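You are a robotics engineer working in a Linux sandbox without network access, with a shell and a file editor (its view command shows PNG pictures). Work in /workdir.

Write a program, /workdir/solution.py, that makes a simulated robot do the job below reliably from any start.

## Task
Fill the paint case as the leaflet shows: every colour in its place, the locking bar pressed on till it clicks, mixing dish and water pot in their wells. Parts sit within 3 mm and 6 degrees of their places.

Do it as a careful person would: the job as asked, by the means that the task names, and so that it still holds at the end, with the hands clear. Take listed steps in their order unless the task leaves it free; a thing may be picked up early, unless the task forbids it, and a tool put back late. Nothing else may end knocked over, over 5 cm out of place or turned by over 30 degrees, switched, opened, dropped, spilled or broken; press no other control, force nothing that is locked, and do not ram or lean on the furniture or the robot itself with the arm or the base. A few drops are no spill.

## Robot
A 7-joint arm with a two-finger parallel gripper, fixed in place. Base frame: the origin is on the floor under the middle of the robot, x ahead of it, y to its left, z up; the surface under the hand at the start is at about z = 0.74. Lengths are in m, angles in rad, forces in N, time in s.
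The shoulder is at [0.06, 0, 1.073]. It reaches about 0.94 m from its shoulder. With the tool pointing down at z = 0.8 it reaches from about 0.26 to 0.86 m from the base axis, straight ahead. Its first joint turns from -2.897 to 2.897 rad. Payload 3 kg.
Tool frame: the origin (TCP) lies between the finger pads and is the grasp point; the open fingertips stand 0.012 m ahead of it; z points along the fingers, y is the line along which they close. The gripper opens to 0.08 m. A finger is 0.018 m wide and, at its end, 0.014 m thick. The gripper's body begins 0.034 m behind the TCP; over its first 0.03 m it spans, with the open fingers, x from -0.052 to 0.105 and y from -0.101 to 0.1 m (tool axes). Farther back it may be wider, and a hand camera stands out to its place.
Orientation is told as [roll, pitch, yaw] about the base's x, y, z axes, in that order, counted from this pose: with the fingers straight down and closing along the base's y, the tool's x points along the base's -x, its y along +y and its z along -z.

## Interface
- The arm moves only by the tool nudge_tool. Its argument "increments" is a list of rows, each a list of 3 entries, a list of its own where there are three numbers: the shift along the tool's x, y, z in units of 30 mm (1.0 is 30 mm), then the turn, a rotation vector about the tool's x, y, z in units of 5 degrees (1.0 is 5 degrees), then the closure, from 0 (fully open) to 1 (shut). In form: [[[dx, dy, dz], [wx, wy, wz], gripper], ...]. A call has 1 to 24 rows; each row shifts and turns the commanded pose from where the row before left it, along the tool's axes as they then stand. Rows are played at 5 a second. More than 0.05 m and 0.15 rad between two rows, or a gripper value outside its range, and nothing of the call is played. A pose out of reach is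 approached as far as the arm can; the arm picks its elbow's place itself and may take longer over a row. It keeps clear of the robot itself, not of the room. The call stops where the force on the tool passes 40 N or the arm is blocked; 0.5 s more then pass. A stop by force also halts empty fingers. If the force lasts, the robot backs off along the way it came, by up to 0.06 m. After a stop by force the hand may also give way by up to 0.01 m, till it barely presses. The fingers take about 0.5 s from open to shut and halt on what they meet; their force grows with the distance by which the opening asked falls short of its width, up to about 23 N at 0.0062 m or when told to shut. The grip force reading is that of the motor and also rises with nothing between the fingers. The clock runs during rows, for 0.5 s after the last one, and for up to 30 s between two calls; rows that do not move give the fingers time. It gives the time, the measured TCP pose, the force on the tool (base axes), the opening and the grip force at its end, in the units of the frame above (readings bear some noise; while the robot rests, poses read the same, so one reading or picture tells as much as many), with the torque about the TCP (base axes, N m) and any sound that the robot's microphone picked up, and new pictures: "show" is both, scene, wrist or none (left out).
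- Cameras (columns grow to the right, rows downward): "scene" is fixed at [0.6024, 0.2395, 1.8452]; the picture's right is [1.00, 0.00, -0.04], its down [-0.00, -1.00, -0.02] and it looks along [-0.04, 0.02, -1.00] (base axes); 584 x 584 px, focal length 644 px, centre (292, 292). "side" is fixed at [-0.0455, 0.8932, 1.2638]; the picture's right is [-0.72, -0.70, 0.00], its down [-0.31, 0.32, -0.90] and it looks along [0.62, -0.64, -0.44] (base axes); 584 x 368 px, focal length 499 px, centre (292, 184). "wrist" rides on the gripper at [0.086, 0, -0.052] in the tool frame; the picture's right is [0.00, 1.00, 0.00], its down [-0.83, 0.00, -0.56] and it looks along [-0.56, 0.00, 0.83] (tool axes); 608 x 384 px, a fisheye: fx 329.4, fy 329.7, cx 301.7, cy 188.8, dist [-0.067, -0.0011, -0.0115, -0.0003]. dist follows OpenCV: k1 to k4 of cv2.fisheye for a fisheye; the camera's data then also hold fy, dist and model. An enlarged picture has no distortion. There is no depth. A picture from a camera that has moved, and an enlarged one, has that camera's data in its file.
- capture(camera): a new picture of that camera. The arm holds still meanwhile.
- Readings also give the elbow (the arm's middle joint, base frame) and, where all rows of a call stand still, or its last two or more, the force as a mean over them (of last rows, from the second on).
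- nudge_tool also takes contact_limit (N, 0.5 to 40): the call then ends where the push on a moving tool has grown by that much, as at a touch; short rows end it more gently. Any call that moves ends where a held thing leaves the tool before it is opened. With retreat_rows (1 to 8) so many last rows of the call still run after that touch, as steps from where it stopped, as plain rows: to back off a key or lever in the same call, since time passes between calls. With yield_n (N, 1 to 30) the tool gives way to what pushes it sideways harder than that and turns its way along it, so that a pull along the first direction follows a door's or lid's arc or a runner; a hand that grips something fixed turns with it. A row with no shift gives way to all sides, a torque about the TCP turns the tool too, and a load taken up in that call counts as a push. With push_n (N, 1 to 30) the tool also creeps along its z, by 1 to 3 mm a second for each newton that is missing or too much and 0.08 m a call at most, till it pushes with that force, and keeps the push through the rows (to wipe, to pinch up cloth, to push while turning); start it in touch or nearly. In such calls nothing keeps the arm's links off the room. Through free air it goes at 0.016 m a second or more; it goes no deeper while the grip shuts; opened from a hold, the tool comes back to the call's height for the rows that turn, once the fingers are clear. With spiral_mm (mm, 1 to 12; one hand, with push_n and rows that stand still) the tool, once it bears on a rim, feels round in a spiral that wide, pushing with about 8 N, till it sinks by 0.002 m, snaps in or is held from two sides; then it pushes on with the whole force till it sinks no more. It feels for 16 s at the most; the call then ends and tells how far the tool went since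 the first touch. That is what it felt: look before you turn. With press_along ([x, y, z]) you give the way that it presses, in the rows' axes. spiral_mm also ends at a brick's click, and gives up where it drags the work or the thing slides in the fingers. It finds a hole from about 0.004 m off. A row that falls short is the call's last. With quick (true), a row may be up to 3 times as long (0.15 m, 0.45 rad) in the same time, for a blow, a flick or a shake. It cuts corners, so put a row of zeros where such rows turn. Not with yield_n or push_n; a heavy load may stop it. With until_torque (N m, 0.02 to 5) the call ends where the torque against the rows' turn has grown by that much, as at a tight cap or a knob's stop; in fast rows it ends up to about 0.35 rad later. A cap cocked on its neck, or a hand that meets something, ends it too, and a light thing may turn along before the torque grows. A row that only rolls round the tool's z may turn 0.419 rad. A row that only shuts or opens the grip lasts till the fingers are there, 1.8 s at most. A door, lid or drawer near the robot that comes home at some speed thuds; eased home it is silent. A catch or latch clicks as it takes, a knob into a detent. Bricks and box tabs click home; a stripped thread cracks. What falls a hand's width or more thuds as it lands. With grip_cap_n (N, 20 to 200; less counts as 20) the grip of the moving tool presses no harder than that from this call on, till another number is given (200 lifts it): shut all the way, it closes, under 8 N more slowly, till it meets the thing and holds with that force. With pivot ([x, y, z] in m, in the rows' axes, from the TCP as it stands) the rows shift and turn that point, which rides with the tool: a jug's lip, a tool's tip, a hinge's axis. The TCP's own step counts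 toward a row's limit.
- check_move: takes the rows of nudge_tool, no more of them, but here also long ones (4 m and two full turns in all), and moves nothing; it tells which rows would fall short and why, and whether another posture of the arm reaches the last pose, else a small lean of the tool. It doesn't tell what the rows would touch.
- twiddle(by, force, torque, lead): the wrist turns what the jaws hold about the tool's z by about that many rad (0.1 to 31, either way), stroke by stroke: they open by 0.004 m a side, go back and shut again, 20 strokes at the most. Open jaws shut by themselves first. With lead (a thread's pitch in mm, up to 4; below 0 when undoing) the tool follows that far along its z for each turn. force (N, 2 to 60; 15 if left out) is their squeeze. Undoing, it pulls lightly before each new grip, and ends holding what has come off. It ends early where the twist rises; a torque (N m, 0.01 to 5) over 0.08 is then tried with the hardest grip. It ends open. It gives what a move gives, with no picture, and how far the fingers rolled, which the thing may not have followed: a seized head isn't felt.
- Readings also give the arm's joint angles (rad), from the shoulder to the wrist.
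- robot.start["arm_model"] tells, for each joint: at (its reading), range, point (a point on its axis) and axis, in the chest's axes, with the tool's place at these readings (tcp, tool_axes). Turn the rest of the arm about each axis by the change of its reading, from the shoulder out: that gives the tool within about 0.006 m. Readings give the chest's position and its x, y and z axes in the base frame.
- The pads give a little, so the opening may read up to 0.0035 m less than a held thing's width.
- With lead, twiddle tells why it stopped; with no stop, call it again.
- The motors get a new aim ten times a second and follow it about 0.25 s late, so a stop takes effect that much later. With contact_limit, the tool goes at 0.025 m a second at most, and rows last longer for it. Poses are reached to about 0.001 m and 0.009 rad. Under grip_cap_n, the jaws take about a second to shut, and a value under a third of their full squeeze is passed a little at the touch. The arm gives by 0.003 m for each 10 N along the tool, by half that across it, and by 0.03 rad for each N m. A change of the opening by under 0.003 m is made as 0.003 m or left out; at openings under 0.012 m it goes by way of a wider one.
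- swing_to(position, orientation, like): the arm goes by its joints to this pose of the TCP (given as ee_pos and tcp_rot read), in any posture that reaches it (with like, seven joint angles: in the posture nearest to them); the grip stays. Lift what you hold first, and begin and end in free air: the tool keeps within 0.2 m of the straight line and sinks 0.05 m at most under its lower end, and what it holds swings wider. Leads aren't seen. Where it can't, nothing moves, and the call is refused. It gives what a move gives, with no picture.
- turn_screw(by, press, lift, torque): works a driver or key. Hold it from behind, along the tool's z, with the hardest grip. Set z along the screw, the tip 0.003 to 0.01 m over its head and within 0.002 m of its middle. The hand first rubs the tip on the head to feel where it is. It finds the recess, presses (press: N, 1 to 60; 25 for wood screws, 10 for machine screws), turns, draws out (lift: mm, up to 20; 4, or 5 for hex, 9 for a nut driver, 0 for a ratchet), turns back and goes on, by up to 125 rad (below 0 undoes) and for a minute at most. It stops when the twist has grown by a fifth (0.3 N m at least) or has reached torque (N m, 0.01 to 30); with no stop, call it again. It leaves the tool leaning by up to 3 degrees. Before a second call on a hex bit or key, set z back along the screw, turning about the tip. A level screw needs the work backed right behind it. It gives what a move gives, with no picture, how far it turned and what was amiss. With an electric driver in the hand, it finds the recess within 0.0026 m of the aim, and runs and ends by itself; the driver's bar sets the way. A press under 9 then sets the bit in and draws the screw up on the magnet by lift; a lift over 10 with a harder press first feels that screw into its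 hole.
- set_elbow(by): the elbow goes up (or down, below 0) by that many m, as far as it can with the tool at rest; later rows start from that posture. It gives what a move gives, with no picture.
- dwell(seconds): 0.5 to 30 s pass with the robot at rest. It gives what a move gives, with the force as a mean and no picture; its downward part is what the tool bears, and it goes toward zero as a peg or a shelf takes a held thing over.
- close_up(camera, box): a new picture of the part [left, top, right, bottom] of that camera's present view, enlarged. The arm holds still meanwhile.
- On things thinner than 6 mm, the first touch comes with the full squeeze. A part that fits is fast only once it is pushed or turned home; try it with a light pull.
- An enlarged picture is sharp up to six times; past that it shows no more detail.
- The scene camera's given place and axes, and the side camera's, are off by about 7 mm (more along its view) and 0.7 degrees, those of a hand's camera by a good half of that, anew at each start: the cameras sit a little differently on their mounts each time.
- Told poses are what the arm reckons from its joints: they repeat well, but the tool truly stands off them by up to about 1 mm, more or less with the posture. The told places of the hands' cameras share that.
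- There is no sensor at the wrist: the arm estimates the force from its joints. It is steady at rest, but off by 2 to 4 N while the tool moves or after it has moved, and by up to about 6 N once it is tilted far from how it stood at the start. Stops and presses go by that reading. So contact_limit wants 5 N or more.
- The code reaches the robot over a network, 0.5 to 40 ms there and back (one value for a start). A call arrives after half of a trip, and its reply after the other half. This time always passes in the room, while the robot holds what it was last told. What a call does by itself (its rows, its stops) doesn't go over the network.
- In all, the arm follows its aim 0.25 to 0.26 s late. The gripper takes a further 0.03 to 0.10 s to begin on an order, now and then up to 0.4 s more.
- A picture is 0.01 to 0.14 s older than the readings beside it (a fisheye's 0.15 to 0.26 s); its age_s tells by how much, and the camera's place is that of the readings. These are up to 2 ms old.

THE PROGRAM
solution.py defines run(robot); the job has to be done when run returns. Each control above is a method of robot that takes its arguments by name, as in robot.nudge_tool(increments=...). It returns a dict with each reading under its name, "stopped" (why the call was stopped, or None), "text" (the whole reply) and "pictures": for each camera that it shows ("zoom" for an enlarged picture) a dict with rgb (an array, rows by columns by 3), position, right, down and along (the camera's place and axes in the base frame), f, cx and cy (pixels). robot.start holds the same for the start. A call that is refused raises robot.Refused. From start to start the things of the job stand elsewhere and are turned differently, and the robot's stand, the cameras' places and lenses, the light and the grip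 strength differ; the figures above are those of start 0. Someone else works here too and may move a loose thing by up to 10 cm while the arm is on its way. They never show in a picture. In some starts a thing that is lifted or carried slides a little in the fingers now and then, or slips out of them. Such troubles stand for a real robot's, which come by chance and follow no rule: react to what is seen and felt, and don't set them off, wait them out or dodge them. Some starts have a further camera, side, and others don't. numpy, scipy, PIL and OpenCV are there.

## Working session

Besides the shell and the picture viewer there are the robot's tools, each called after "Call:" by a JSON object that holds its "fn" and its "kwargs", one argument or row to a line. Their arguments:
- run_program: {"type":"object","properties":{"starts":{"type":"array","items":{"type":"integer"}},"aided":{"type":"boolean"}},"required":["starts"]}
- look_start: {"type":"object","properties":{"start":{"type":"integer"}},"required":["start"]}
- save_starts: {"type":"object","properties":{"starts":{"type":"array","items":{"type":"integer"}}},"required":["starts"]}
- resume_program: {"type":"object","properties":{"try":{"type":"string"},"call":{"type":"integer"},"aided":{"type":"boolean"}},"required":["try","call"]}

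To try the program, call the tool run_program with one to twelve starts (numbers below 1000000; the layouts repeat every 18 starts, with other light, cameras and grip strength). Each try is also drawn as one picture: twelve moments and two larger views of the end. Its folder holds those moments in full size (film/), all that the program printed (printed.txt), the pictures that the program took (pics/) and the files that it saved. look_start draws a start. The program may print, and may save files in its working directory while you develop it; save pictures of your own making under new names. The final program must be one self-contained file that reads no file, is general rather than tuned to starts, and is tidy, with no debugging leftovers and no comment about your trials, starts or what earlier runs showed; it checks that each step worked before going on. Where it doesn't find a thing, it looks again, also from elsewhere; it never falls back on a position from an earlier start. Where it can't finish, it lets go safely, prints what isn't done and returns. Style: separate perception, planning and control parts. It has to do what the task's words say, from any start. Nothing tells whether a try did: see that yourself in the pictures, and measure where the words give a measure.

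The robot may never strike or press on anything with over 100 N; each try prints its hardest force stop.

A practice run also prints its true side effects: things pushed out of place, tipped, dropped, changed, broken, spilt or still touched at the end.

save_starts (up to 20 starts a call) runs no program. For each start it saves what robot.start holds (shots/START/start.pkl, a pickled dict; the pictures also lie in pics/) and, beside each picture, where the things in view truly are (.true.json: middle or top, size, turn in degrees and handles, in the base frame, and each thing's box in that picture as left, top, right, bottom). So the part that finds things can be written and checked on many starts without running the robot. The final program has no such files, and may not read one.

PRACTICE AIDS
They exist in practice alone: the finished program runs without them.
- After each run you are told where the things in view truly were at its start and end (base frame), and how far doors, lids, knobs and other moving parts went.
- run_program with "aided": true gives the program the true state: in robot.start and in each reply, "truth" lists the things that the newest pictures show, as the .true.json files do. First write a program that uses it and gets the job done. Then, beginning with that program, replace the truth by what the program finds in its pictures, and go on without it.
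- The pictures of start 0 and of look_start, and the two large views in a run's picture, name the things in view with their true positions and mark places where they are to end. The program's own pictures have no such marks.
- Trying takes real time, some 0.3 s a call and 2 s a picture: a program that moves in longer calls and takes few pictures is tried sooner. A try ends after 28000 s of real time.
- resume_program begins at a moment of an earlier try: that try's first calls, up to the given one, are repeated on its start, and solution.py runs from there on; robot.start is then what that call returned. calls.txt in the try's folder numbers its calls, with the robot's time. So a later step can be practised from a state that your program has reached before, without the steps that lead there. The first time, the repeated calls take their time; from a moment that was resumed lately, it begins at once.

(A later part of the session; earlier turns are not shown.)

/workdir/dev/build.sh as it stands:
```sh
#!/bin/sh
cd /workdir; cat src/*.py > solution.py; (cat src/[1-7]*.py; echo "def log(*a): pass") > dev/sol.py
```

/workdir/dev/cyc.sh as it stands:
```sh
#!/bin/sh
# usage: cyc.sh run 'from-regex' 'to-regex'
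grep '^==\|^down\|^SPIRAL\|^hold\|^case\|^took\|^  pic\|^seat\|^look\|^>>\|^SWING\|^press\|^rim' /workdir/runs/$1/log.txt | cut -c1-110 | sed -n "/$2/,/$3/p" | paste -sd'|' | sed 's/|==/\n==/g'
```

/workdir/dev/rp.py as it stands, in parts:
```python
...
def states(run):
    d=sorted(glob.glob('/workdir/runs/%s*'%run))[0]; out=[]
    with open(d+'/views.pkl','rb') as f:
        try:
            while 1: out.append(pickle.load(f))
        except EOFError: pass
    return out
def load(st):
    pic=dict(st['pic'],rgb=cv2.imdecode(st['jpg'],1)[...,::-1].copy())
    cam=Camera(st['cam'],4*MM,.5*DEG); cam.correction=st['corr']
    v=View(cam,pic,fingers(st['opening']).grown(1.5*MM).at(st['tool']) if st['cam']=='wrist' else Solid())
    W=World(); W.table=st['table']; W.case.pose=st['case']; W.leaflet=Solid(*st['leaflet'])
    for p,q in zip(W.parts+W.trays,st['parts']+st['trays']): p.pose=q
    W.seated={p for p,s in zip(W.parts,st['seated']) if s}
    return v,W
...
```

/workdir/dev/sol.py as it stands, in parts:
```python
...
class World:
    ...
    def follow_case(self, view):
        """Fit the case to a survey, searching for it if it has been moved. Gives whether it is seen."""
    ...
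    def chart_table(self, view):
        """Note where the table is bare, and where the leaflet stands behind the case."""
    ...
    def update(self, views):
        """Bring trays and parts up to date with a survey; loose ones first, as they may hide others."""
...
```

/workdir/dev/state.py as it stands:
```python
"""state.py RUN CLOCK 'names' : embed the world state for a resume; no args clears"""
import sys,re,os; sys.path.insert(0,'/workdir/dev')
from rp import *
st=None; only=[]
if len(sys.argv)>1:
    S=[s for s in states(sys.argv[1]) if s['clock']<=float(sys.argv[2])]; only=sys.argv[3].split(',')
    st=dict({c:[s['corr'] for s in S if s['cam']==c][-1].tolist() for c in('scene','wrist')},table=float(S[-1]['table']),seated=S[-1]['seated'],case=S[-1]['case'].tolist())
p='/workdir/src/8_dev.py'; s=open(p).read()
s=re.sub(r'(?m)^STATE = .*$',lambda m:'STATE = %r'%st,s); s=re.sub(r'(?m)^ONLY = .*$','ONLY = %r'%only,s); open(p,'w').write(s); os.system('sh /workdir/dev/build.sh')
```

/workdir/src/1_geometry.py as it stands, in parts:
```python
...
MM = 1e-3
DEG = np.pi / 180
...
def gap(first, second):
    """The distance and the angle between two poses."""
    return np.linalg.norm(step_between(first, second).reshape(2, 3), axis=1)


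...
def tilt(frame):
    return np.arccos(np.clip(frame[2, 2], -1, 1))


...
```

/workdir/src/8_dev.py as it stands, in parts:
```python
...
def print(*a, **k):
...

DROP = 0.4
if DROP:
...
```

```bash
cd /workdir && nproc && cat > dev/t3.py <<'E'
import sys,time,os; os.environ['OMP_NUM_THREADS']='1'; os.environ['OPENBLAS_NUM_THREADS']='1'; sys.path.insert(0,'dev')
from rp import *
from multiprocessing import Pool
cv2.setNumThreads(1)
def one(run):
    S=states(run); out=[]; n=0; T=0
    for k in range(len(S)-4):
        if all(S[k+i]['cam']=='scene' for i in range(4)) and S[k]['pic']['f']<900 and S[k]['table'] and S[k+4]['cam']=='wrist':
            vs=[load(S[k+i])[0] for i in range(4)]; W=load(S[k])[1]; R=load(S[k+4])[1]
            t=time.process_time(); W.follow_case(vs[0]); W.chart_table(vs[0]); W.update(vs); T=max(T,time.process_time()-t); n+=1
            for p,q in zip(W.parts+W.trays,R.parts+R.trays):
                if (p.pose is None)!=(q.pose is None) or p.pose is not None and (gap(p.pose,q.pose)[0]>2*MM or abs(tilt(p.pose)-tilt(q.pose))>5*DEG) or (p in W.seated)!=(q in R.seated):
                    out.append((k,p.name,None if p.pose is None else ((p.position/MM).round().tolist(),round(tilt(p.pose)/DEG)),None if q.pose is None else ((q.position/MM).round().tolist(),round(tilt(q.pose)/DEG))))
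    return run,n,round(T,1),out
if __name__=='__main__':
    runs=[d.split('/')[-1] for a in sys.argv[1:] for d in sorted(glob.glob('/workdir/runs/%s*'%a))]
    with Pool(4) as P:
        for r in P.imap(one,runs): print(r,flush=True)
E
timeout 560 python dev/t3.py 015; grep -h -A12 '== grey' runs/015*/log.txt runs/023*/log.txt | grep '^look' | awk '{print $9}' | sort -n | head -8 | paste -sd' '
```

```text
2
('015_start10', 16, 7.5, [])
('015_start11', 18, 7.5, [(131, 'grey pan', ([461.0, 219.0, 748.0], 0), ([461.0, 220.0, 746.0], 40))])
('015_start12', 17, 7.1, [])
('015_start13', 17, 7.5, [])
('015_start14', 18, 6.9, [])
('015_start15', 17, 7.2, [])
('015_start16', 16, 6.8, [])
('015_start17', 17, 6.8, [])
('015_start7', 23, 6.7, [(135, 'grey pan', ([449.0, 213.0, 748.0], 0), ([353.0, 309.0, 748.0], 0)), (144, 'grey pan', ([452.0, 210.0, 748.0], 0), ([326.0, 337.0, 748.0], 0)), (153, 'grey pan', ([452.0, 210.0, 748.0], 0), ([302.0, 161.0, 748.0], 0)), (158, 'grey pan', ([449.0, 213.0, 748.0], 0), ([326.0, -353.0, 752.0], 40)), (167, 'grey pan', ([452.0, 210.0, 748.0], 0), None)])
('015_start8', 17, 6.5, [(163, 'water pot', ([347.0, 447.0, 775.0], 0), ([343.0, 446.0, 765.0], 0))])
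0.0001099 0.4884 0.5269 0.6024 0.6041 0.6099 0.6434 0.6572
```

```bash
cd /workdir && sh dev/cyc.sh 015_start7 '== grey' '== black' | cut -c1-900; for r in runs/015*; do sh dev/cyc.sh $(basename $r) '== grey' '== black' | grep -c . ; done | paste -sd' '; sh dev/cyc.sh 015_start11 '== grey' '== black' | cut -c1-900;
```

```text
== grey pan 463.9 []|  pic 127|look [0.7 -0.6 0.0 | -0.0 -0.0 -0.8] 0.9713 1.207e-06|  pic 128|look [-0.2 -0.0 0.0 | 0.0 -0.0 0.0] 0.7762 1.479e-06|took [-0.0 0.2 0.5 | 0.1 -0.5 -0.1] 0.0256 [83.9 -0.  -7. ] True|  pic 129|hold [0.1 -0.8 0.1 | 3.2 -0.7 -0.8] 0.7915 0.0256|  pic 130|hold [0.4 -0.1 -0.1 | 2.3 0.2 -0.1] 0.87 0.0256|case [-0.6 0.3 0.3 | -0.0 0.0 0.1] 0.8523|>> grey pan: set down on the table
== grey pan 499.2 ['grey pan']|  pic 139|look [0.2 1.0 0.0 | 0.0 0.0 1.3] 0.0001099 1.479e-06|>> grey pan: it is not where it was
== grey pan 515.8 ['grey pan']|  pic 148|look [-0.3 0.2 -0.0 | -0.0 0.0 -3.7] 2.987e-05 0|>> grey pan: it is not where it was
== grey pan 530.1 ['grey pan']|  pic 157|look [0.8 -0.4 0.0 | 0.0 0.0 -2.2] 5.69e-05 0|>> grey pan: it is not where it was
== grey pan 544.7 []|  pic 162|look [2.7 2.1 -2.3 | 11.5 -38.5 -2.8] 7.448e-05 8.538e-07|>> grey pan: it is not where it was
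== grey pan 557.3 ['grey pan']|  pic 171|  pic 172|look [-0.3 0.1 -0.0 | 0.0 -0.0 -0.4] 0.6572 1.479e-06|  pic 173|look [0.0 -0.1 -0.0 | -0.0 -0.0 0.1] 0.7224 1.708e-06|took [-0.3 -0.2 0.3 | -0.1 0.2 -0.0] 0.0252 [92. -0.  0.] True|  pic 174|hold [0.1 -1.0 0.1 | -0.2 -0.0 0.2] 0.9655 0.0252|  pic 175|hold [0.2 0.0 0.2 | 0.2 -0.4 -0.0] 0.8991 0.0252|case [0.1 0.3 0.1 | -0.0 0.0 0.0] 0.8674|  pic 176|hold [0.3 0.0 -0.4 | -0.2 -1.6 -0.1] 0.9326 0.0252|case [0.4 0.2 0.1 | -0.0 -0.0 -0.0] 0.878|down 0.0035 [-0.5 -0.1 -1.3 | -0.1 0.1 0.2] [0.2, 1.6, 2.8]|down 0 [-0.8 0.0 0.2 | -0.3 -0.1 -0.0] [-0.8, 3.7, 0.0]|  pic 177|case [-0.4 -0.1 -0.1 | 0.0 0.0 0.0] 0.9594|seat [-0.4 -0.1 -0.1 | -0.0 -0.0 -0.3] 0.8792 [2.9 -0.3 1.4 | -1.0 12.9 0.6] 0.7514|>> grey pan: seated
== black pan 600.5 []
2 4 2 2 3 2 2 2 7 3
== grey pan 443.4 []|  pic 118|look [-0.8 -0.9 0.0 | -0.0 -0.0 -0.2] 0.9637 8.538e-07|  pic 119|look [0.3 0.2 -0.0 | -0.0 -0.0 0.1] 0.4884 8.538e-07|>> grey pan: it is not where it was
== grey pan 465.1 []|  pic 124|look [-0.1 -0.2 0.0 | -0.0 -0.0 -0.4] 0.943 0|  pic 125|look [-0.0 0.2 -0.0 | -0.0 -0.0 0.1] 0.9303 8.538e-07|took [0.6 0.6 -0.0 | 0.2 0.4 -0.1] 0.0333 [174.3  14.    7. ] False|  pic 126|hold [-0.1 0.2 0.2 | -1.8 3.2 3.6] 0.923 0.0333|>> grey pan: set down on the table
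== grey pan 498.8 ['grey pan']|  pic 135|look [-3.2 -0.8 -0.1 | -13.1 -37.5 -4.4] 0.6099 0|  pic 136|look [0.1 -0.2 -0.0 | -0.0 -0.0 -0.1] 0.7792 8.538e-07|took [0.5 -0.3 -0.5 | -0.5 0.1 0.3] 0.025 [89.2 -0.   0. ] True|  pic 137|hold [0.4 0.4 0.0 | -0.3 -0.0 -0.0] 0.9715 0.025|  pic 138|hold [-0.1 0.2 -0.1 | -0.1 -0.4 0.1] 0.9481 0.025|case [0.0 0.1 -0.1 | 0.0 0.0 -0.0] 0.8857|  pic 139|hold [0.1 -0.0 -0.3 | -0.1 -0.7 -0.1] 0.9332 0.025|case [0.1 0.0 -0.2 | 0.0 0.0 0.0] 0.8808|down 0.0035 [-0.3 0.3 0.7 | 0.1 0.1 0.2] [0.2, -0.1, 0.2]|down 0 [-0.4 0.0 -0.3 | 0.1 0.2 0.1] [0.6, 0.4, 0.4]|  pic 140|case [-0.1 0.4 0.3 | 0.0 0.0 -0.0] 0.9563|seat [-0.3 -0.2 -0.1 | 0.0 -0.0 -0.1] 0.8575 [2.6 -0.3 1.0 | -0.8 13.4 0.7] 0.7411|>> grey pan: seated
== black pan 538.4 []
```

```bash
cd /workdir && grep -H -B2 '^look.* 0\.[2-6][0-9]* ' runs/01[4-9]*/log.txt runs/02*/log.txt | grep -v 'TRUE\|   go\|elbow\|^--' | sed 's/runs.//; s/.log.txt//' | cut -c1-110 | paste - - | head -40; python dev/rp.py 015_start11 400 118o 119o 135o 136o
```

```text
014_start0-  pic 28	014_start0:look [0.5 -0.4 0.1 | 0.2 0.2 0.7] 0.9486 1.479e-06
014_start0-  pic 38	014_start0:look [2.1 0.3 -4.3 | 0.6 -1.9 -0.4] 0.9854 1.997
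014_start0-  pic 65	014_start0:look [-0.4 0.3 -0.0 | 0.0 0.0 0.1] 0.8052 1.479e-06
014_start0-  pic 84	014_start0:look [0.7 0.5 0.0 | 0.0 -0.0 -0.3] 0.9775 0
014_start0-  pic 94	014_start0:look [-0.1 -0.8 0.6 | -0.1 0.5 -0.6] 0.8773 0
014_start0-  pic 95	014_start0:look [0.0 0.2 -0.0 | 0.0 0.0 -0.1] 0.9083 8.538e-07
014_start0-  pic 111	014_start0:look [0.5 0.5 0.0 | -0.0 -0.0 0.9] 0.9634 1.479e-06
014_start0-  pic 141	014_start0:look [0.5 0.3 0.0 | 0.0 0.0 0.3] 0.9141 0
014_start0-  pic 178	014_start0:look [1.0 0.6 0.0 | -0.0 -0.0 -4.0] 0.9413 0
014_start0-  pic 179	014_start0:look [0.2 0.3 -0.0 | -0.0 -0.0 4.2] 0.8852 8.538e-07
014_start0-  pic 186	014_start0:look [-1.7 -0.4 -0.5 | 0.2 -0.3 2.5] 0.7236 8.538e-07
014_start4-  pic 22	014_start4:look [-0.7 -0.2 1.7 | -0.2 0.5 -0.1] 0.9648 0.2756
014_start4-  pic 41	014_start4:look [-0.1 0.6 -0.0 | 0.0 0.0 -0.2] 0.9333 1.479e-06
014_start4-  pic 81	014_start4:look [-0.2 0.6 3.6 | 13.4 6.7 2.4] 0.8615 18.19
014_start4-  pic 108	014_start4:look [-0.5 0.6 -0.0 | -0.0 0.0 -0.9] 0.7996 1.207e-06
014_start4-  pic 109	014_start4:look [-0.0 -0.2 -0.0 | -0.0 -0.0 -0.1] 0.6817 1.207e-06
014_start4-  pic 128	014_start4:look [0.1 0.4 0.0 | 0.0 0.0 0.6] 0.8939 1.708e-06
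014_start4-  pic 148	014_start4:look [-0.2 0.6 0.0 | -0.0 -0.0 -0.1] 0.9756 8.538e-07
014_start5-  pic 18	014_start5:look [-0.2 0.2 -0.0 | 0.0 0.0 0.1] 0.8944 8.538e-07
014_start5-  pic 38	014_start5:look [-0.2 0.2 0.2 | 0.1 -1.9 0.2] 0.9477 17.5
014_start5-  pic 44	014_start5:look [-0.1 -0.5 0.3 | 0.2 -0.1 0.1] 0.9594 8.538e-07
014_start5-  pic 55	014_start5:look [0.2 0.2 0.0 | -0.0 -0.0 -0.0] 0.7485 1.207e-06
014_start5-  pic 81	014_start5:look [0.5 0.5 -0.3 | -0.0 0.1 -0.0] 0.9435 8.538e-07
014_start5-  pic 92	014_start5:look [0.7 0.2 -1.5 | 0.2 -1.5 0.1] 0.9345 1.493
014_start5-  pic 112	014_start5:look [-0.0 0.1 0.0 | -0.0 -0.0 -0.1] 0.5581 8.538e-07
014_start5-  pic 121	014_start5:look [2.2 0.4 0.0 | 0.0 0.0 -0.0] 0.9304 8.538e-07
014_start5-  pic 142	014_start5:look [-1.1 -0.2 2.6 | 0.5 0.8 0.1] 0.9423 1.207e-06
014_start5-  pic 162	014_start5:look [-0.0 0.2 -0.0 | 0.0 -0.0 0.0] 0.825 8.538e-07
014_start6-  pic 12	014_start6:look [-0.0 0.3 -0.0 | 0.0 0.0 0.3] 0.8769 8.538e-07
014_start6-  pic 22	014_start6:look [0.6 0.5 1.4 | -1.4 -0.6 1.0] 0.9365 21.94
014_start6-  pic 28	014_start6:look [-0.8 -0.2 -0.4 | 0.3 0.4 -0.3] 0.8993 0
014_start6-  pic 49	014_start6:look [-1.4 0.3 2.4 | -0.3 1.2 -0.0] 0.8919 1.207e-06
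014_start6-  pic 79	014_start6:look [-0.2 0.2 -0.0 | 0.0 0.0 -0.2] 0.8533 0
014_start6-  pic 114	014_start6:look [0.1 0.2 0.0 | 0.0 -0.0 -0.1] 0.891 1.479e-06
014_start6-  pic 124	014_start6:look [0.0 0.3 -0.0 | 0.0 0.0 0.2] 0.8807 1.207e-06
014_start6-  pic 163	014_start6:look [2.3 0.5 0.0 | -0.0 -0.0 7.2] 0.8605 8.538e-07
014_start6-  pic 177	014_start6:look [-0.3 0.5 0.0 | -0.0 0.0 0.8] 0.0003131 8.538e-07
014_start6-  pic 238	014_start6:look [20.9 -5.7 0.7 | 0.9 -31.9 4.4] 0.2205 8.538e-07
014_start6-  pic 257	014_start6:look [17.0 9.5 0.6 | 15.8 -30.6 -13.4] 0.2456 0
014_start8-  pic 22	014_start8:look [0.1 0.2 0.0 | -0.0 0.0 0.4] 0.9103 0
```

View /workdir/v/a.png

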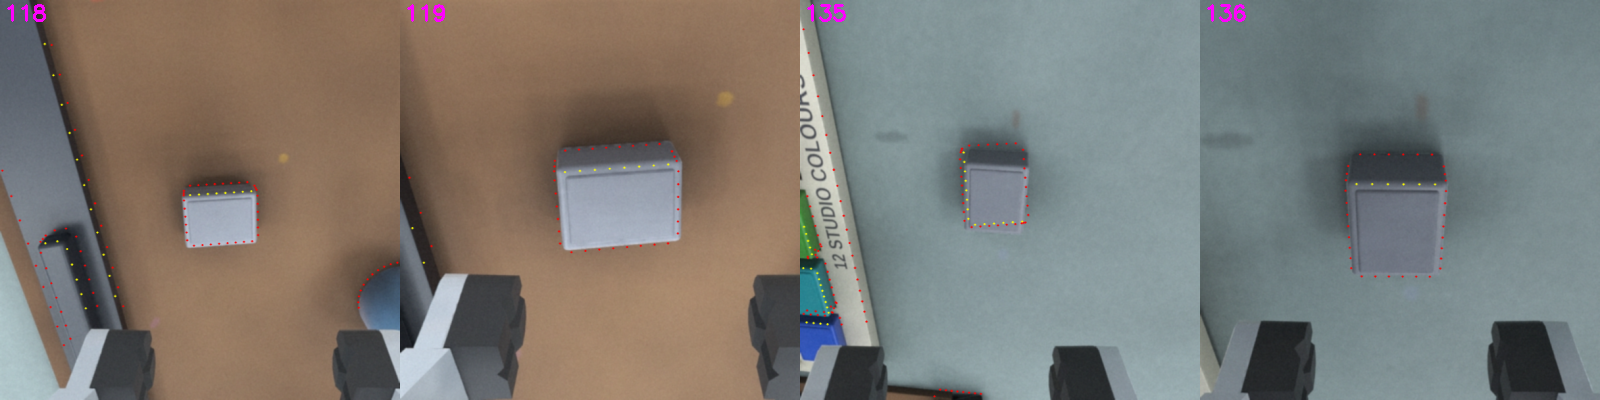

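```bash
cd /workdir && sed -i 's/^DROP = 0.4/DROP = 0.0/' src/8_dev.py; awk '$2>720 && $2<732' runs/023_start4/calls.txt | head -8; echo; awk '$2>798 && $2<807' runs/023_start1/calls.txt | head -8; echo; awk '$2>998 && $2<1009' runs/023_start12/calls.txt | head; python dev/state.py 023_start4 731 grey
```

```text
533 723.1 s nudge_tool
534 724.4 s nudge_tool
535 725.6 s nudge_tool
536 727.3 s nudge_tool
537 730.7 s nudge_tool
538 730.7 s close_up
539 731.0 s close_up
540 731.0 s close_up

604 799.6 s nudge_tool
605 801.0 s nudge_tool
606 802.7 s nudge_tool
607 805.9 s nudge_tool
608 806.9 s set_elbow
609 806.9 s close_up

702 998.1 s nudge_tool
703 999.4 s nudge_tool
704 1000.6 s nudge_tool
705 1002.3 s nudge_tool
706 1007.5 s nudge_tool
707 1007.5 s close_up
708 1007.7 s close_up
709 1007.8 s close_up
710 1007.8 s close_up
```

Call:
{"fn": "resume_program", "kwargs": {
  "try": "023_start4",
  "call": 537,
  "aided": true
}}

```text
start 4: the program ran to its end; ended at 773 s after 38 calls; force stops 0; side effects: none; picture: runs/024_start4/film.png
truly, at the start (base frame, m): paint case middle [0.67, 0.17, 0.755], turned -90.0 degrees; white paint pan middle [0.624, -0.005, 0.754], turned -164.0 degrees; yellow paint pan middle [0.542, 0.386, 0.754], turned 32.0 degrees; orange paint pan middle [0.575, -0.11, 0.754], turned -99.0 degrees; red paint pan middle [0.589, 0.452, 0.754], turned 74.0 degrees; pink paint pan middle [0.639, 0.432, 0.754], turned -82.0 degrees; purple paint pan middle [0.575, -0.18, 0.754], turned -96.0 degrees; blue paint pan middle [0.575, -0.04, 0.754], turned -98.0 degrees; teal paint pan middle [0.671, -0.229, 0.753], turned 10.0 degrees; green paint pan middle [0.715, 0.38, 0.754], turned -82.0 degrees; brown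 paint pan middle [0.645, -0.11, 0.754], turned -92.0 degrees; grey paint pan middle [0.687, 0.45, 0.754], turned -78.0 degrees; black paint pan middle [0.647, 0.362, 0.754], turned 30.0 degrees; mixing dish middle [0.745, -0.11, 0.754], turned -87.0 degrees; water pot middle [0.79, 0.41, 0.771], turned -90.0 degrees; locking bar middle [0.68, 0.535, 0.757], turned 0.0 degrees
truly, at the end (base frame, m): paint case middle [0.668, 0.167, 0.755], turned -90.0 degrees; white paint pan middle [0.658, 0.267, 0.754], turned -90.0 degrees; yellow paint pan middle [0.658, 0.227, 0.754], turned 90.0 degrees; orange paint pan middle [0.658, 0.187, 0.754], turned -90.0 degrees; red paint pan middle [0.657, 0.147, 0.754], turned 90.0 degrees; pink paint pan middle [0.657, 0.107, 0.754], turned -90.0 degrees; purple paint pan middle [0.656, 0.067, 0.754], turned -90.0 degrees; blue paint pan middle [0.607, 0.267, 0.754], turned -90.0 degrees; teal paint pan middle [0.607, 0.227, 0.754], turned 90.0 degrees; green paint pan middle [0.607, 0.187, 0.754], turned 90.0 degrees; brown paint pan middle [0.607, 0.148, 0.754], turned -90.0 degrees; grey paint pan middle [0.607, 0.107, 0.754], turned -90.0 degrees; black paint pan middle [0.647, 0.362, 0.754], turned 30.0 degrees; mixing dish middle [0.745, -0.11, 0.754], turned -87.0 degrees; water pot middle [0.79, 0.41, 0.771], turned -90.0 degrees; locking bar middle [0.68, 0.535, 0.757], turned 0.0 degrees
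The case is filled and the bar has clicked.
```

```bash
cd /workdir && grep -v '   go\|elbow' runs/024_start4/log.txt | cut -c1-110 | head -40; python dev/state.py 023_start1 807 grey
```

```text
== grey pan 733.4 []
  pic 4
    TRUE [-112.   42.   16.] 21 0 [0.762, 0.778]
look [0.0 0.1 0.0 | 0.0 0.0 -0.6] 0.825 1.708e-06
rim 0.07531 None
  pic 5
    TRUE [-112.   42.   16.] 21 0 [0.762, 0.778]
look [-0.2 -0.1 0.0 | -0.0 0.0 0.3] 0.9461 1.708e-06
rim 0.0738 0.1312 None None
took [0.5 -0.1 -0.5 | 0.2 -0.1 -0.2] 0.0252 [111.6  -0.   -0. ] True
  pic 6
    TRUE [-111.   42.   48.] 21 0 [0.794, 0.81]
hold [-0.3 -0.4 0.1 | -0.3 0.3 -0.3] 0.9714 0.0252
  pic 7
    TRUE [ 1. -0. 32.] 0 0 [0.778, 0.795]
hold [-0.0 0.3 -0.3 | 0.2 0.0 -0.1] 0.9255 0.025
case [-0.1 0.2 0.2 | 0.0 0.0 0.0] 0.8768
  pic 8
    TRUE [ 0. -0. 10.] 0 0 [0.756, 0.772]
hold [-0.2 -0.1 -0.4 | 0.2 1.1 -0.1] 0.9252 0.025
case [0.1 0.1 -0.2 | 0.0 0.0 0.0] 0.8732
down 0.0035 [-0.3 -0.0 0.0 | -0.4 0.1 0.1] [0.9, 1.4, 0.2]
down 0 [-0.3 -0.5 -0.5 | -0.4 0.1 0.1] [-0.3, 3.3, 1.0]
  pic 9
    TRUE [ 0. -0.  0.] 0 0 [0.746, 0.762]
case [0.2 -0.0 0.1 | 0.0 0.0 -0.0] 0.9422
seat [-0.1 0.3 -0.1 | 0.0 0.0 -0.4] 0.842 [1.6 0.4 0.3 | 1.8 7.4 -1.0] 0.7462
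>> grey pan: seated
>> The case is filled and the bar has clicked.
```

Call:
{"fn": "resume_program", "kwargs": {
  "try": "023_start1",
  "call": 608,
  "aided": true
}}

```text
start 1: the program ran to its end; ended at 978 s after 97 calls; force stops 0; side effects: none; picture: runs/025_start1/film.png
truly, at the start (base frame, m): paint case middle [0.72, 0.12, 0.755], turned -90.0 degrees; white paint pan middle [0.735, -0.057, 0.754], turned 146.0 degrees; yellow paint pan middle [0.583, 0.328, 0.754], turned -104.0 degrees; orange paint pan middle [0.581, -0.072, 0.753], turned 99.0 degrees; red paint pan middle [0.643, 0.444, 0.754], turned -176.0 degrees; pink paint pan middle [0.655, 0.396, 0.754], turned 58.0 degrees; purple paint pan middle [0.638, -0.215, 0.754], turned 178.0 degrees; blue paint pan middle [0.643, -0.075, 0.754], turned 57.0 degrees; teal paint pan middle [0.679, -0.269, 0.754], turned -127.0 degrees; green paint pan middle [0.761, 0.337, 0.754], turned -82.0 degrees; brown paint pan middle [0.687, -0.139, 0.754], turned 152.0 degrees; grey paint pan middle [0.76, 0.417, 0.754], turned -95.0 degrees; black paint pan middle [0.659, 0.321, 0.754], turned -31.0 degrees; mixing dish middle [0.795, -0.16, 0.754], turned -87.0 degrees; water pot middle [0.836, 0.368, 0.771], turned -89.0 degrees; locking bar middle [0.724, 0.492, 0.757], turned 1.0 degrees
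truly, at the end (base frame, m): paint case middle [0.72, 0.12, 0.755], turned -90.0 degrees; white paint pan middle [0.709, 0.22, 0.754], turned -90.0 degrees; yellow paint pan middle [0.708, 0.18, 0.754], turned -90.0 degrees; orange paint pan middle [0.709, 0.14, 0.754], turned -90.0 degrees; red paint pan middle [0.709, 0.1, 0.754], turned -89.0 degrees; pink paint pan middle [0.709, 0.06, 0.754], turned 90.0 degrees; purple paint pan middle [0.709, 0.02, 0.754], turned 90.0 degrees; blue paint pan middle [0.659, 0.22, 0.754], turned 91.0 degrees; teal paint pan middle [0.659, 0.18, 0.754], turned -90.0 degrees; green paint pan middle [0.659, 0.14, 0.754], turned -90.0 degrees; brown paint pan middle [0.658, 0.1, 0.754], turned 90.0 degrees; grey paint pan middle [0.659, 0.059, 0.754], turned 90.0 degrees; black paint pan middle [0.659, 0.321, 0.754], turned -31.0 degrees; mixing dish middle [0.795, -0.16, 0.754], turned -87.0 degrees; water pot middle [0.836, 0.368, 0.771], turned -89.0 degrees; locking bar middle [0.724, 0.492, 0.757], turned 1.0 degrees
grey pan: it is not where it was
grey pan: set down on the table
The case is filled and the bar has clicked.
```

```bash
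cd /workdir && grep -v '   go\|elbow' runs/025_start1/log.txt | cut -c1-110 | head -70; python dev/state.py 023_start12 1008 pan,bar
```

```text
== grey pan 809.4 []
  pic 4
    TRUE [ -56. -161.   -1.] -90 90 [0.74, 0.766]
  pic 5
    TRUE [ -56. -161.   -1.] -90 90 [0.74, 0.766]
look [0.2 -0.0 1.0 | -0.0 -1.6 -0.0] 0.6435 90
rim None 0.01174 0.08375 None
  pic 6
    TRUE [ -56. -161.   -1.] -90 90 [0.74, 0.766]
look [0.5 -0.0 2.4 | 0.0 -2.8 -0.0] 0.523 90
>> grey pan: it is not where it was
SWING clock: 859.5
ee_pos: [0.3301, -0.1496, 1.0497]
tcp_rot: [-0.004, -0.001, -1.005]
wrist_force: [-1.3, 2.1, 0.3]
moment: [-0.27, -0.14, 0.32]
gripper_width: 0.0456
gripper_force: 0.1
joint angles: [-0.422, -0.764, -0.079, 2.806, -0.066, 1.098, 0.557]
chest position: [-0.0001, 0.0001, 1.073]
chest axes: [[1.0, 0.0, -0.0001], [0.0, 1.0, -0.0001], [0.0001, 0.0001, 1.0]]
== grey pan 859.5 []
  pic 11
    TRUE [ -56. -161.   -1.] -90 90 [0.74, 0.766]
  pic 12
    TRUE [ -56. -161.   -1.] -90 90 [0.74, 0.766]
look [0.3 -0.0 -0.0 | -0.0 0.9 0.0] 0.7318 90
rim None 0.01916 0.08544 None
  pic 13
    TRUE [ -56. -161.   -1.] -90 90 [0.74, 0.766]
look [0.4 -0.0 1.3 | -0.0 0.3 0.0] 0.5851 90
rim 0.06683 None
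  pic 14
    TRUE [ -56. -161.   -1.] -90 90 [0.74, 0.766]
look [-0.2 0.0 1.3 | 0.0 1.5 0.0] 0.6737 90
rim 0.1049 0.1184 None None
took [-0.2 -0.1 -0.2 | 0.1 -0.1 -0.3] 0.033 [-91.4 -21.    0. ] False
  pic 15
    TRUE [ -57. -161.   31.] 270 90 [0.772, 0.798]
hold [-0.6 0.3 -0.5 | 0.5 -0.1 0.2] 0.9802 0.033
took down [180.  49.   0.] 19.44
>> grey pan: set down on the table
== grey pan 941.5 []
  pic 20
    TRUE [-60. -97.  -6.] 181 0 [0.74, 0.756]
look [0.3 0.2 -0.0 | 0.0 -0.0 -178.7] 0.7421 1.207e-06
rim 0.08655 None
  pic 21
    TRUE [-60. -97.  -6.] 181 0 [0.74, 0.756]
look [-0.8 0.2 -0.0 | 0.0 0.0 -0.0] 0.8748 1.708e-06
rim 0.09413 0.17 None None
took [-0.4 -0.4 0.5 | 0.3 -0.3 0.1] 0.0248 [91.2 -0.   0. ] True
  pic 22
    TRUE [-60. -98.  25.] 180 0 [0.771, 0.788]
hold [0.4 1.0 0.0 | 0.4 -0.1 -0.6] 0.9945 0.0248
  pic 23
    TRUE [-1.  1. 33.] 180 0 [0.779, 0.795]
hold [0.5 -0.4 0.0 | 0.2 -0.6 0.0] 0.9591 0.0248
case [0.8 0.6 0.0 | 0.0 0.0 0.1] 0.9196
  pic 24
    TRUE [-0.  0. 11.] 180 0 [0.757, 0.773]
hold [0.0 0.2 -0.4 | -0.3 -0.6 0.0] 0.9555 0.0248
case [0.4 -0.3 -0.2 | 0.0 0.0 -0.0] 0.8958
down 0.0035 [-0.4 0.3 -0.3 | -0.2 -0.1 0.1] [-1.3, 1.8, 0.8]
down 0 [-0.6 0.2 -0.4 | -0.2 -0.0 0.1] [-0.1, -0.4, 2.1]
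  pic 25
    TRUE [1. 0. 0.] 180 0 [0.746, 0.762]
case [-0.6 -0.0 0.0 | 0.0 0.0 -0.0] 0.9559
seat [0.3 -0.0 0.2 | -0.0 -0.0 0.1] 0.8376 [2.0 0.2 2.1 | -0.4 -1.8 0.6] 0.901
>> grey pan: seated
```

Call:
{"fn": "resume_program", "kwargs": {
  "try": "023_start12",
  "call": 706,
  "aided": true
}}

```text
start 12: the program ran to its end; ended at 1064 s after 46 calls; force stops 0; side effects: none; picture: runs/026_start12/film.png
truly, at the start (base frame, m): paint case middle [0.53, 0.488, 0.755], turned -45.0 degrees; white paint pan middle [0.656, 0.371, 0.754], turned 56.0 degrees; yellow paint pan middle [0.297, 0.546, 0.754], turned -1.0 degrees; orange paint pan middle [0.673, 0.305, 0.754], turned 150.0 degrees; red paint pan middle [0.258, 0.626, 0.754], turned -46.0 degrees; pink paint pan middle [0.325, 0.663, 0.754], turned 101.0 degrees; purple paint pan middle [0.645, 0.175, 0.752], turned -44.0 degrees; blue paint pan middle [0.655, 0.246, 0.754], turned -90.0 degrees; teal paint pan middle [0.723, 0.2, 0.754], turned -147.0 degrees; green paint pan middle [0.414, 0.668, 0.754], turned -37.0 degrees; brown paint pan middle [0.735, 0.29, 0.754], turned -122.0 degrees; grey paint pan middle [0.357, 0.725, 0.754], turned -51.0 degrees; black paint pan middle [0.348, 0.61, 0.754], turned -126.0 degrees; mixing dish middle [0.781, 0.343, 0.754], turned -42.0 degrees; water pot middle [0.445, 0.742, 0.771], turned -45.0 degrees; locking bar middle [0.279, 0.753, 0.757], turned 45.0 degrees
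truly, at the end (base frame, m): paint case middle [0.53, 0.488, 0.755], turned -45.0 degrees; white paint pan middle [0.452, 0.55, 0.754], turned 135.0 degrees; yellow paint pan middle [0.48, 0.522, 0.754], turned -45.0 degrees; orange paint pan middle [0.508, 0.495, 0.754], turned 135.0 degrees; red paint pan middle [0.537, 0.466, 0.754], turned -45.0 degrees; pink paint pan middle [0.565, 0.437, 0.754], turned 135.0 degrees; purple paint pan middle [0.593, 0.409, 0.754], turned -45.0 degrees; blue paint pan middle [0.416, 0.516, 0.754], turned -45.0 degrees; teal paint pan middle [0.445, 0.487, 0.754], turned 135.0 degrees; green paint pan middle [0.473, 0.458, 0.754], turned 135.0 degrees; brown paint pan middle [0.501, 0.431, 0.754], turned -45.0 degrees; grey paint pan middle [0.53, 0.402, 0.754], turned -45.0 degrees; black paint pan middle [0.558, 0.374, 0.754], turned -44.0 degrees; mixing dish middle [0.781, 0.343, 0.754], turned -42.0 degrees; water pot middle [0.445, 0.742, 0.771], turned -45.0 degrees; locking bar middle [0.505, 0.462, 0.773], turned 135.0 degrees
The case is filled and the bar has clicked.
```

```bash
cd /workdir && grep -v '   go\|elbow' runs/026_start12/log.txt | cut -c1-110 | head -50
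```

```text
== locking bar 1010 []
  pic 4
    TRUE [-73.5  21.9   0. ] 180 0 [0.762, 0.784]
look [-5.6 -0.1 -0.2 | -0.5 -1.2 0.1] 0.8136 1.288
  pic 5
    TRUE [-73.5  21.9   0. ] 180 0 [0.762, 0.784]
look [-0.2 -0.2 0.2 | 0.5 1.2 0.0] 0.8037 1.708e-06
took [-0.4 0.2 -0.2 | -0.2 0.4 0.4] 0.0113 [134.9  -0.    0. ] True
  pic 6
    TRUE [-74.2  19.7  31. ] 180 0 [0.793, 0.816]
hold [0.4 -0.6 0.7 | 0.7 0.0 0.5] 0.8508 0.0113
  pic 7
    TRUE [ 4.9 -1.5 32. ] 179 0 [0.793, 0.816]
hold [0.2 0.0 -0.2 | 0.1 -0.1 -0.0] 0.7789 0.0113
case [-0.4 -0.2 -0.1 | 0.0 0.0 0.0] 0.9605
  pic 8
    TRUE [ 4.9 -0.1  9. ] 180 0 [0.771, 0.794]
hold [0.1 -0.2 -0.2 | 0.2 -0.4 -0.2] 0.8499 0.0113
case [-0.3 -0.0 0.2 | 0.0 0.0 -0.0] 0.9493
down 0.0035 [0.2 -0.3 -3.5 | 0.3 0.3 -0.3] [-2.0, -1.6, 6.8]
SPIRAL [-4.0 -0.0 2.3 | 0.7 0.3 -0.3] clock: 1049.3
ee_pos: [0.5014, 0.4663, 0.7866]
tcp_rot: [0.004, 0.005, 2.358]
wrist_force: [-0.4, 0.6, 0.0]
mean force: [-0.35, -0.42, 3.53]
moment: [-0.19, -0.07, 0.04]
gripper_width: 0.0113
gripper_force: 40.1
joint angles: [0.667, 0.709, 0.152, 1.826, -0.178, 0.623, -1.429]
joints allow a turn about the tool's z of: [4.189, -2.618]
the tool went since the first t
press 0 [-0.1 -0.1 -1.2 | 0.0 0.0 0.0] [-0.4, 0.0, 1.8] []
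press 0.002 [-0.1 -0.3 -1.1 | 0.0 0.0 0.0] [-1.2, -0.8, 5.7] []
press 0.004 [-0.3 -0.4 -1.0 | -0.0 -0.0 0.1] [-2.9, -2.8, 10.1] []
press 0.006 [-0.4 -0.0 0.1 | 0.0 0.0 0.0] [-5.7, -4.4, 13.3] ['snap']
  pic 9
    TRUE [ 0.7 -0.1  0. ] 180 0 [0.762, 0.784]
case [0.1 0.1 0.1 | 0.0 0.0 0.0] 0.9781
seat [-0.9 0.1 0.4 | -0.0 0.0 0.0] 0.8726 [-0.7 0.0 0.7 | -0.4 -0.0 0.0] 0.88
>> locking bar: seated
>> The case is filled and the bar has clicked.
```

```bash
cd /workdir && for r in runs/015* runs/023_start9; do echo $r; sh dev/cyc.sh $(basename $r) '== locking' '== mixing' | tr '|' '\n' | grep -v '^ *pic\|^case\|^press' | paste -sd' ' | sed 's/ [-0-9.]* [-0-9.]* [-0-9.]*\]/]/g; s/[0-9.]*e-0[0-9]//g; s/clock.*SPIRAL//' | cut -c1-420; done; python dev/rp.py 026_start12 520 4o 5o 6o 7o 8o 9o
```

```text
runs/015_start10
== locking bar 560.1 [] look [0.9 0.4 0.0  ] 0.962  look [-0.2 -0.0 0.0  ] 0.9469  took [0.2 0.3 -0.4  ] 0.0115 [45.1 -0. ] True hold [-0.2 0.4 0.6  ] 0.9564 0.0115 hold [0.4 -0.8 0.2  ] 0.9291 0.0115 ] 0.9411 hold [-0.1 0.1 -0.0  ] 0.959 0.0115 ] 0.8892 down 0.0035 [-0.4 0.2 0.1  ] [-1.5, -1.5, 0.2] ] [-0.5, -1.1, 4.7] [] ] [0.0, -1.0, 7.2] [] ] [-1.0, -1.4, 11.4] [] ] [-3.4, -3.0, 15.7] [] ] [-4.1, -4.1, 19.1] [] ]
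runs/015_start11
== locking bar 584.6 [] look [-1.0 -0.6 0.0  ] 0.8004  look [-1.0 0.3 -0.0  ] 0.6545  took [-0.5 0.7 -0.6  ] 0.0115 [180.  14.] True hold [0.7 -0.4 0.1  ] 0.853 0.0115 hold [0.4 1.0 0.4  ] 0.8855 0.0115 ] 0.9384 hold [0.2 0.1 0.0  ] 0.8631 0.0115 ] 0.9143 down 0.0035 [0.4 -0.5 -4.0  ] [1.6, -1.9, 4.4] SPIRAL [-4.0 0.0 0.5  ] clock: 622.0 ] [0.0, -1.5, 3.3] [] ] [-2.4, -3.3, 11.5] [] ] [-2.8, -3.7, 13.9] [] ] [-4.6, -
runs/015_start12
== locking bar 606.1 [] look [1.6 0.2 0.0  ] 0.9583  look [-0.0 0.4 -0.0  ] 0.8618  took [-0.9 -0.2 -0.1  ] 0.0113 [45.2  0. ] True hold [0.2 0.3 0.5  ] 0.9393 0.0113 hold [-0.3 0.8 0.2  ] 0.886 0.0113 ] 0.9348 hold [0.0 0.3 -0.5  ] 0.9062 0.0113 ] 0.8778 down 0.0035 [-0.1 0.1 0.4  ] [-1.0, -1.6, -1.7] ] [-2.2, -1.0, 3.5] [] ] [-1.3, -0.2, 5.7] [] ] [-2.2, -0.1, 9.7] [] ] [-6.3, -6.9, 13.2] ['snap'] ] 0.9605 seat [-1
runs/015_start13
== locking bar 530.9 [] look [-1.3 -0.1 0.0  ] 0.8889 0 look [-0.7 0.1 0.0  ] 0.8914  took [-0.9 -0.3 -0.0  ] 0.0114 [179.9  14.  ] True hold [0.2 -0.8 -0.2  ] 0.9 0.0114 hold [-0.3 0.8 -0.0  ] 0.9685 0.0114 ] 0.9598 >> locking bar: set down on the table == locking bar 565.5 [] look [0.5 -0.2 -0.6  ] 0.7506  look [0.4 0.1 0.0  ] 0.8226  took [0.4 -0.0 0.4  ] 0.0114 [90.] True hold [0.2 0.0 -0.1  ] 0.9342 0.0114 hold 
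runs/015_start14
== locking bar 582.1 [] look [3.4 0.2 0.0  ] 0.8704  look [-4.4 -0.3 -0.0  ] 0.7083  took [0.4 0.3 -0.4  ] 0.0115 [-0.4  0. ] True hold [0.3 -0.1 0.5  ] 0.9141 0.0115 hold [0.3 -0.5 -0.0  ] 0.8948 0.0115 ] 0.821 hold [0.2 -0.3 0.3  ] 0.8948 0.0115 ] 0.8692 down 0.0035 [-0.3 -0.4 -0.3  ] [-0.6, -0.1, 0.3] ] [-0.2, -0.3, 2.9] [] ] [-2.2, -0.8, 7.3] [] ] [-4.9, -1.5, 11.7] [] ] [-6.3, -1.7, 16.1] [] ] [-9.5, -2.5, 19.3]
runs/015_start15
== locking bar 569.4 [] look [-0.6 0.2 0.0  ] 0.9205  look [0.4 -0.2 0.0  ] 0.8693  took [0.0 -0.0 0.1  ] 0.0115 [-0.] True hold [-0.5 0.5 -0.1  ] 0.8152 0.0115 hold [0.5 -0.6 0.5  ] 0.754 0.0115 ] 0.933 hold [-0.1 0.0 -0.3  ] 0.7746 0.0115 ] 0.891 down 0.0035 [-0.2 0.0 0.6  ] [0.8, -0.4, 0.1] ] [-0.7, 0.0, 5.8] [] ] [-4.4, -1.1, 11.0] [] ] [-3.3, -1.4, 14.6] [] ] [-5.5, -1.8, 19.4] [] ] [-6.1, -2.2, 21.0] [] ] [-11.
runs/015_start16
== locking bar 501.8 [] look [1.3 -0.8 0.0  ] 0.9414  look [-0.3 0.2 0.0  ] 0.8952  took [0.7 0.2 0.4  ] 0.0116 [-0.] True hold [-0.7 0.6 0.3  ] 0.9711 0.0116 hold [-0.6 -1.5 0.1  ] 0.9408 0.0116 ] 0.9161 hold [0.1 0.6 0.3  ] 0.9424 0.0116 ] 0.884 down 0.0035 [0.1 -0.2 0.6  ] [1.9, 1.2, -1.8] ] [1.9, 2.0, 3.9] [] ] [1.7, 1.6, 6.2] [] ] [0.5, 1.2, 10.8] [] ] [-1.1, 0.7, 15.2] [] ] [-4.2, -1.3, 19.6] ['snap'] ] 0.9662 
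runs/015_start17
== locking bar 526.3 [] look [1.6 -0.4 0.0  ] 0.8931  look [-0.0 -0.1 0.0  ] 0.8385  took [-0.4 0.1 0.3  ] 0.0115 [1.1 0.] True hold [-0.0 0.7 0.4  ] 0.9272 0.0115 hold [1.2 -0.2 0.1  ] 0.821 0.0115 ] 0.883 hold [0.2 0.1 -0.3  ] 0.8262 0.0115 ] 0.8499 down 0.0035 [-0.2 0.3 0.5  ] [1.8, 0.5, 0.8] ] [0.5, 0.3, 6.1] [] ] [0.8, 0.4, 10.0] [] ] [0.0, 0.0, 12.4] [] ] [-1.7, -0.3, 16.7] [] ] [-5.0, 0.7, 21.0] ['snap'] ] 0.9
runs/015_start7
== locking bar 637.4 [] look [-1.6 0.3 0.0  ] 0.8464  look [-0.0 -0.2 -0.0  ] 0.7485  took [0.1 0.2 0.5  ] 0.0115 [180.  14.] True hold [-0.7 -0.5 -0.1  ] 0.8898 0.0115 hold [1.1 -0.3 0.6  ] 0.9492 0.0115 ] 0.8861 hold [0.0 -0.2 -0.3  ] 0.9398 0.0115 ] 0.8943 down 0.0035 [-0.5 -0.3 0.1  ] [-0.2, -1.3, -0.4] ] [0.7, -0.7, 2.1] [] ] [-0.4, -1.5, 6.2] [] ] [-0.9, -3.6, 10.5] [] ] [-4.4, -4.3, 14.4] ['snap'] ] 0.9577 sea
runs/015_start8
== locking bar 624.7 [] look [0.5 -0.8 0.0  ] 0.8944  look [-0.3 0.3 0.0  ] 0.8393  took [0.8 -0.5 -0.6  ] 0.0116 [225. ] True hold [0.6 -1.1 0.7  ] 0.9385 0.0116 hold [0.2 1.0 0.7  ] 0.9745 0.0116 ] 0.9528 hold [-0.3 0.1 0.0  ] 0.9676 0.0116 ] 0.9195 down 0.0035 [0.0 -0.1 0.6  ] [-1.0, 0.8, 1.1] ] [-1.4, 0.7, 4.2] [] ] [-2.1, -1.3, 8.6] [] ] [-1.2, -1.4, 11.8] [] ] [-2.3, -1.2, 15.4] [] ] [-3.3, -2.8, 19.4] [] ] [-5
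runs/023_start9
== locking bar 1017 [] look [-0.3 0.0 -0.0  ] 0.9473  look [0.7 -0.3 0.0  ] 0.8949  took [-0.4 -0.2 0.0  ] 0.0114 [44.9 -0. ] True hold [-0.9 -0.3 -0.1  ] 0.9302 0.0114 hold [0.2 0.4 0.5  ] 0.9192 0.0114 ] 0.833 hold [-0.2 0.1 -0.1  ] 0.9128 0.0114 ] 0.837 down 0.0035 [-0.0 0.1 0.4  ] [0.3, -0.5, 1.7] ] [-1.1, -2.2, 4.3] [] ] [-1.5, -2.1, 6.2] [] ] [-1.8, -2.3, 11.4] [] ] [-2.5, -2.9, 14.7] [] ] [-4.5, -4.5, 18.8] []
```

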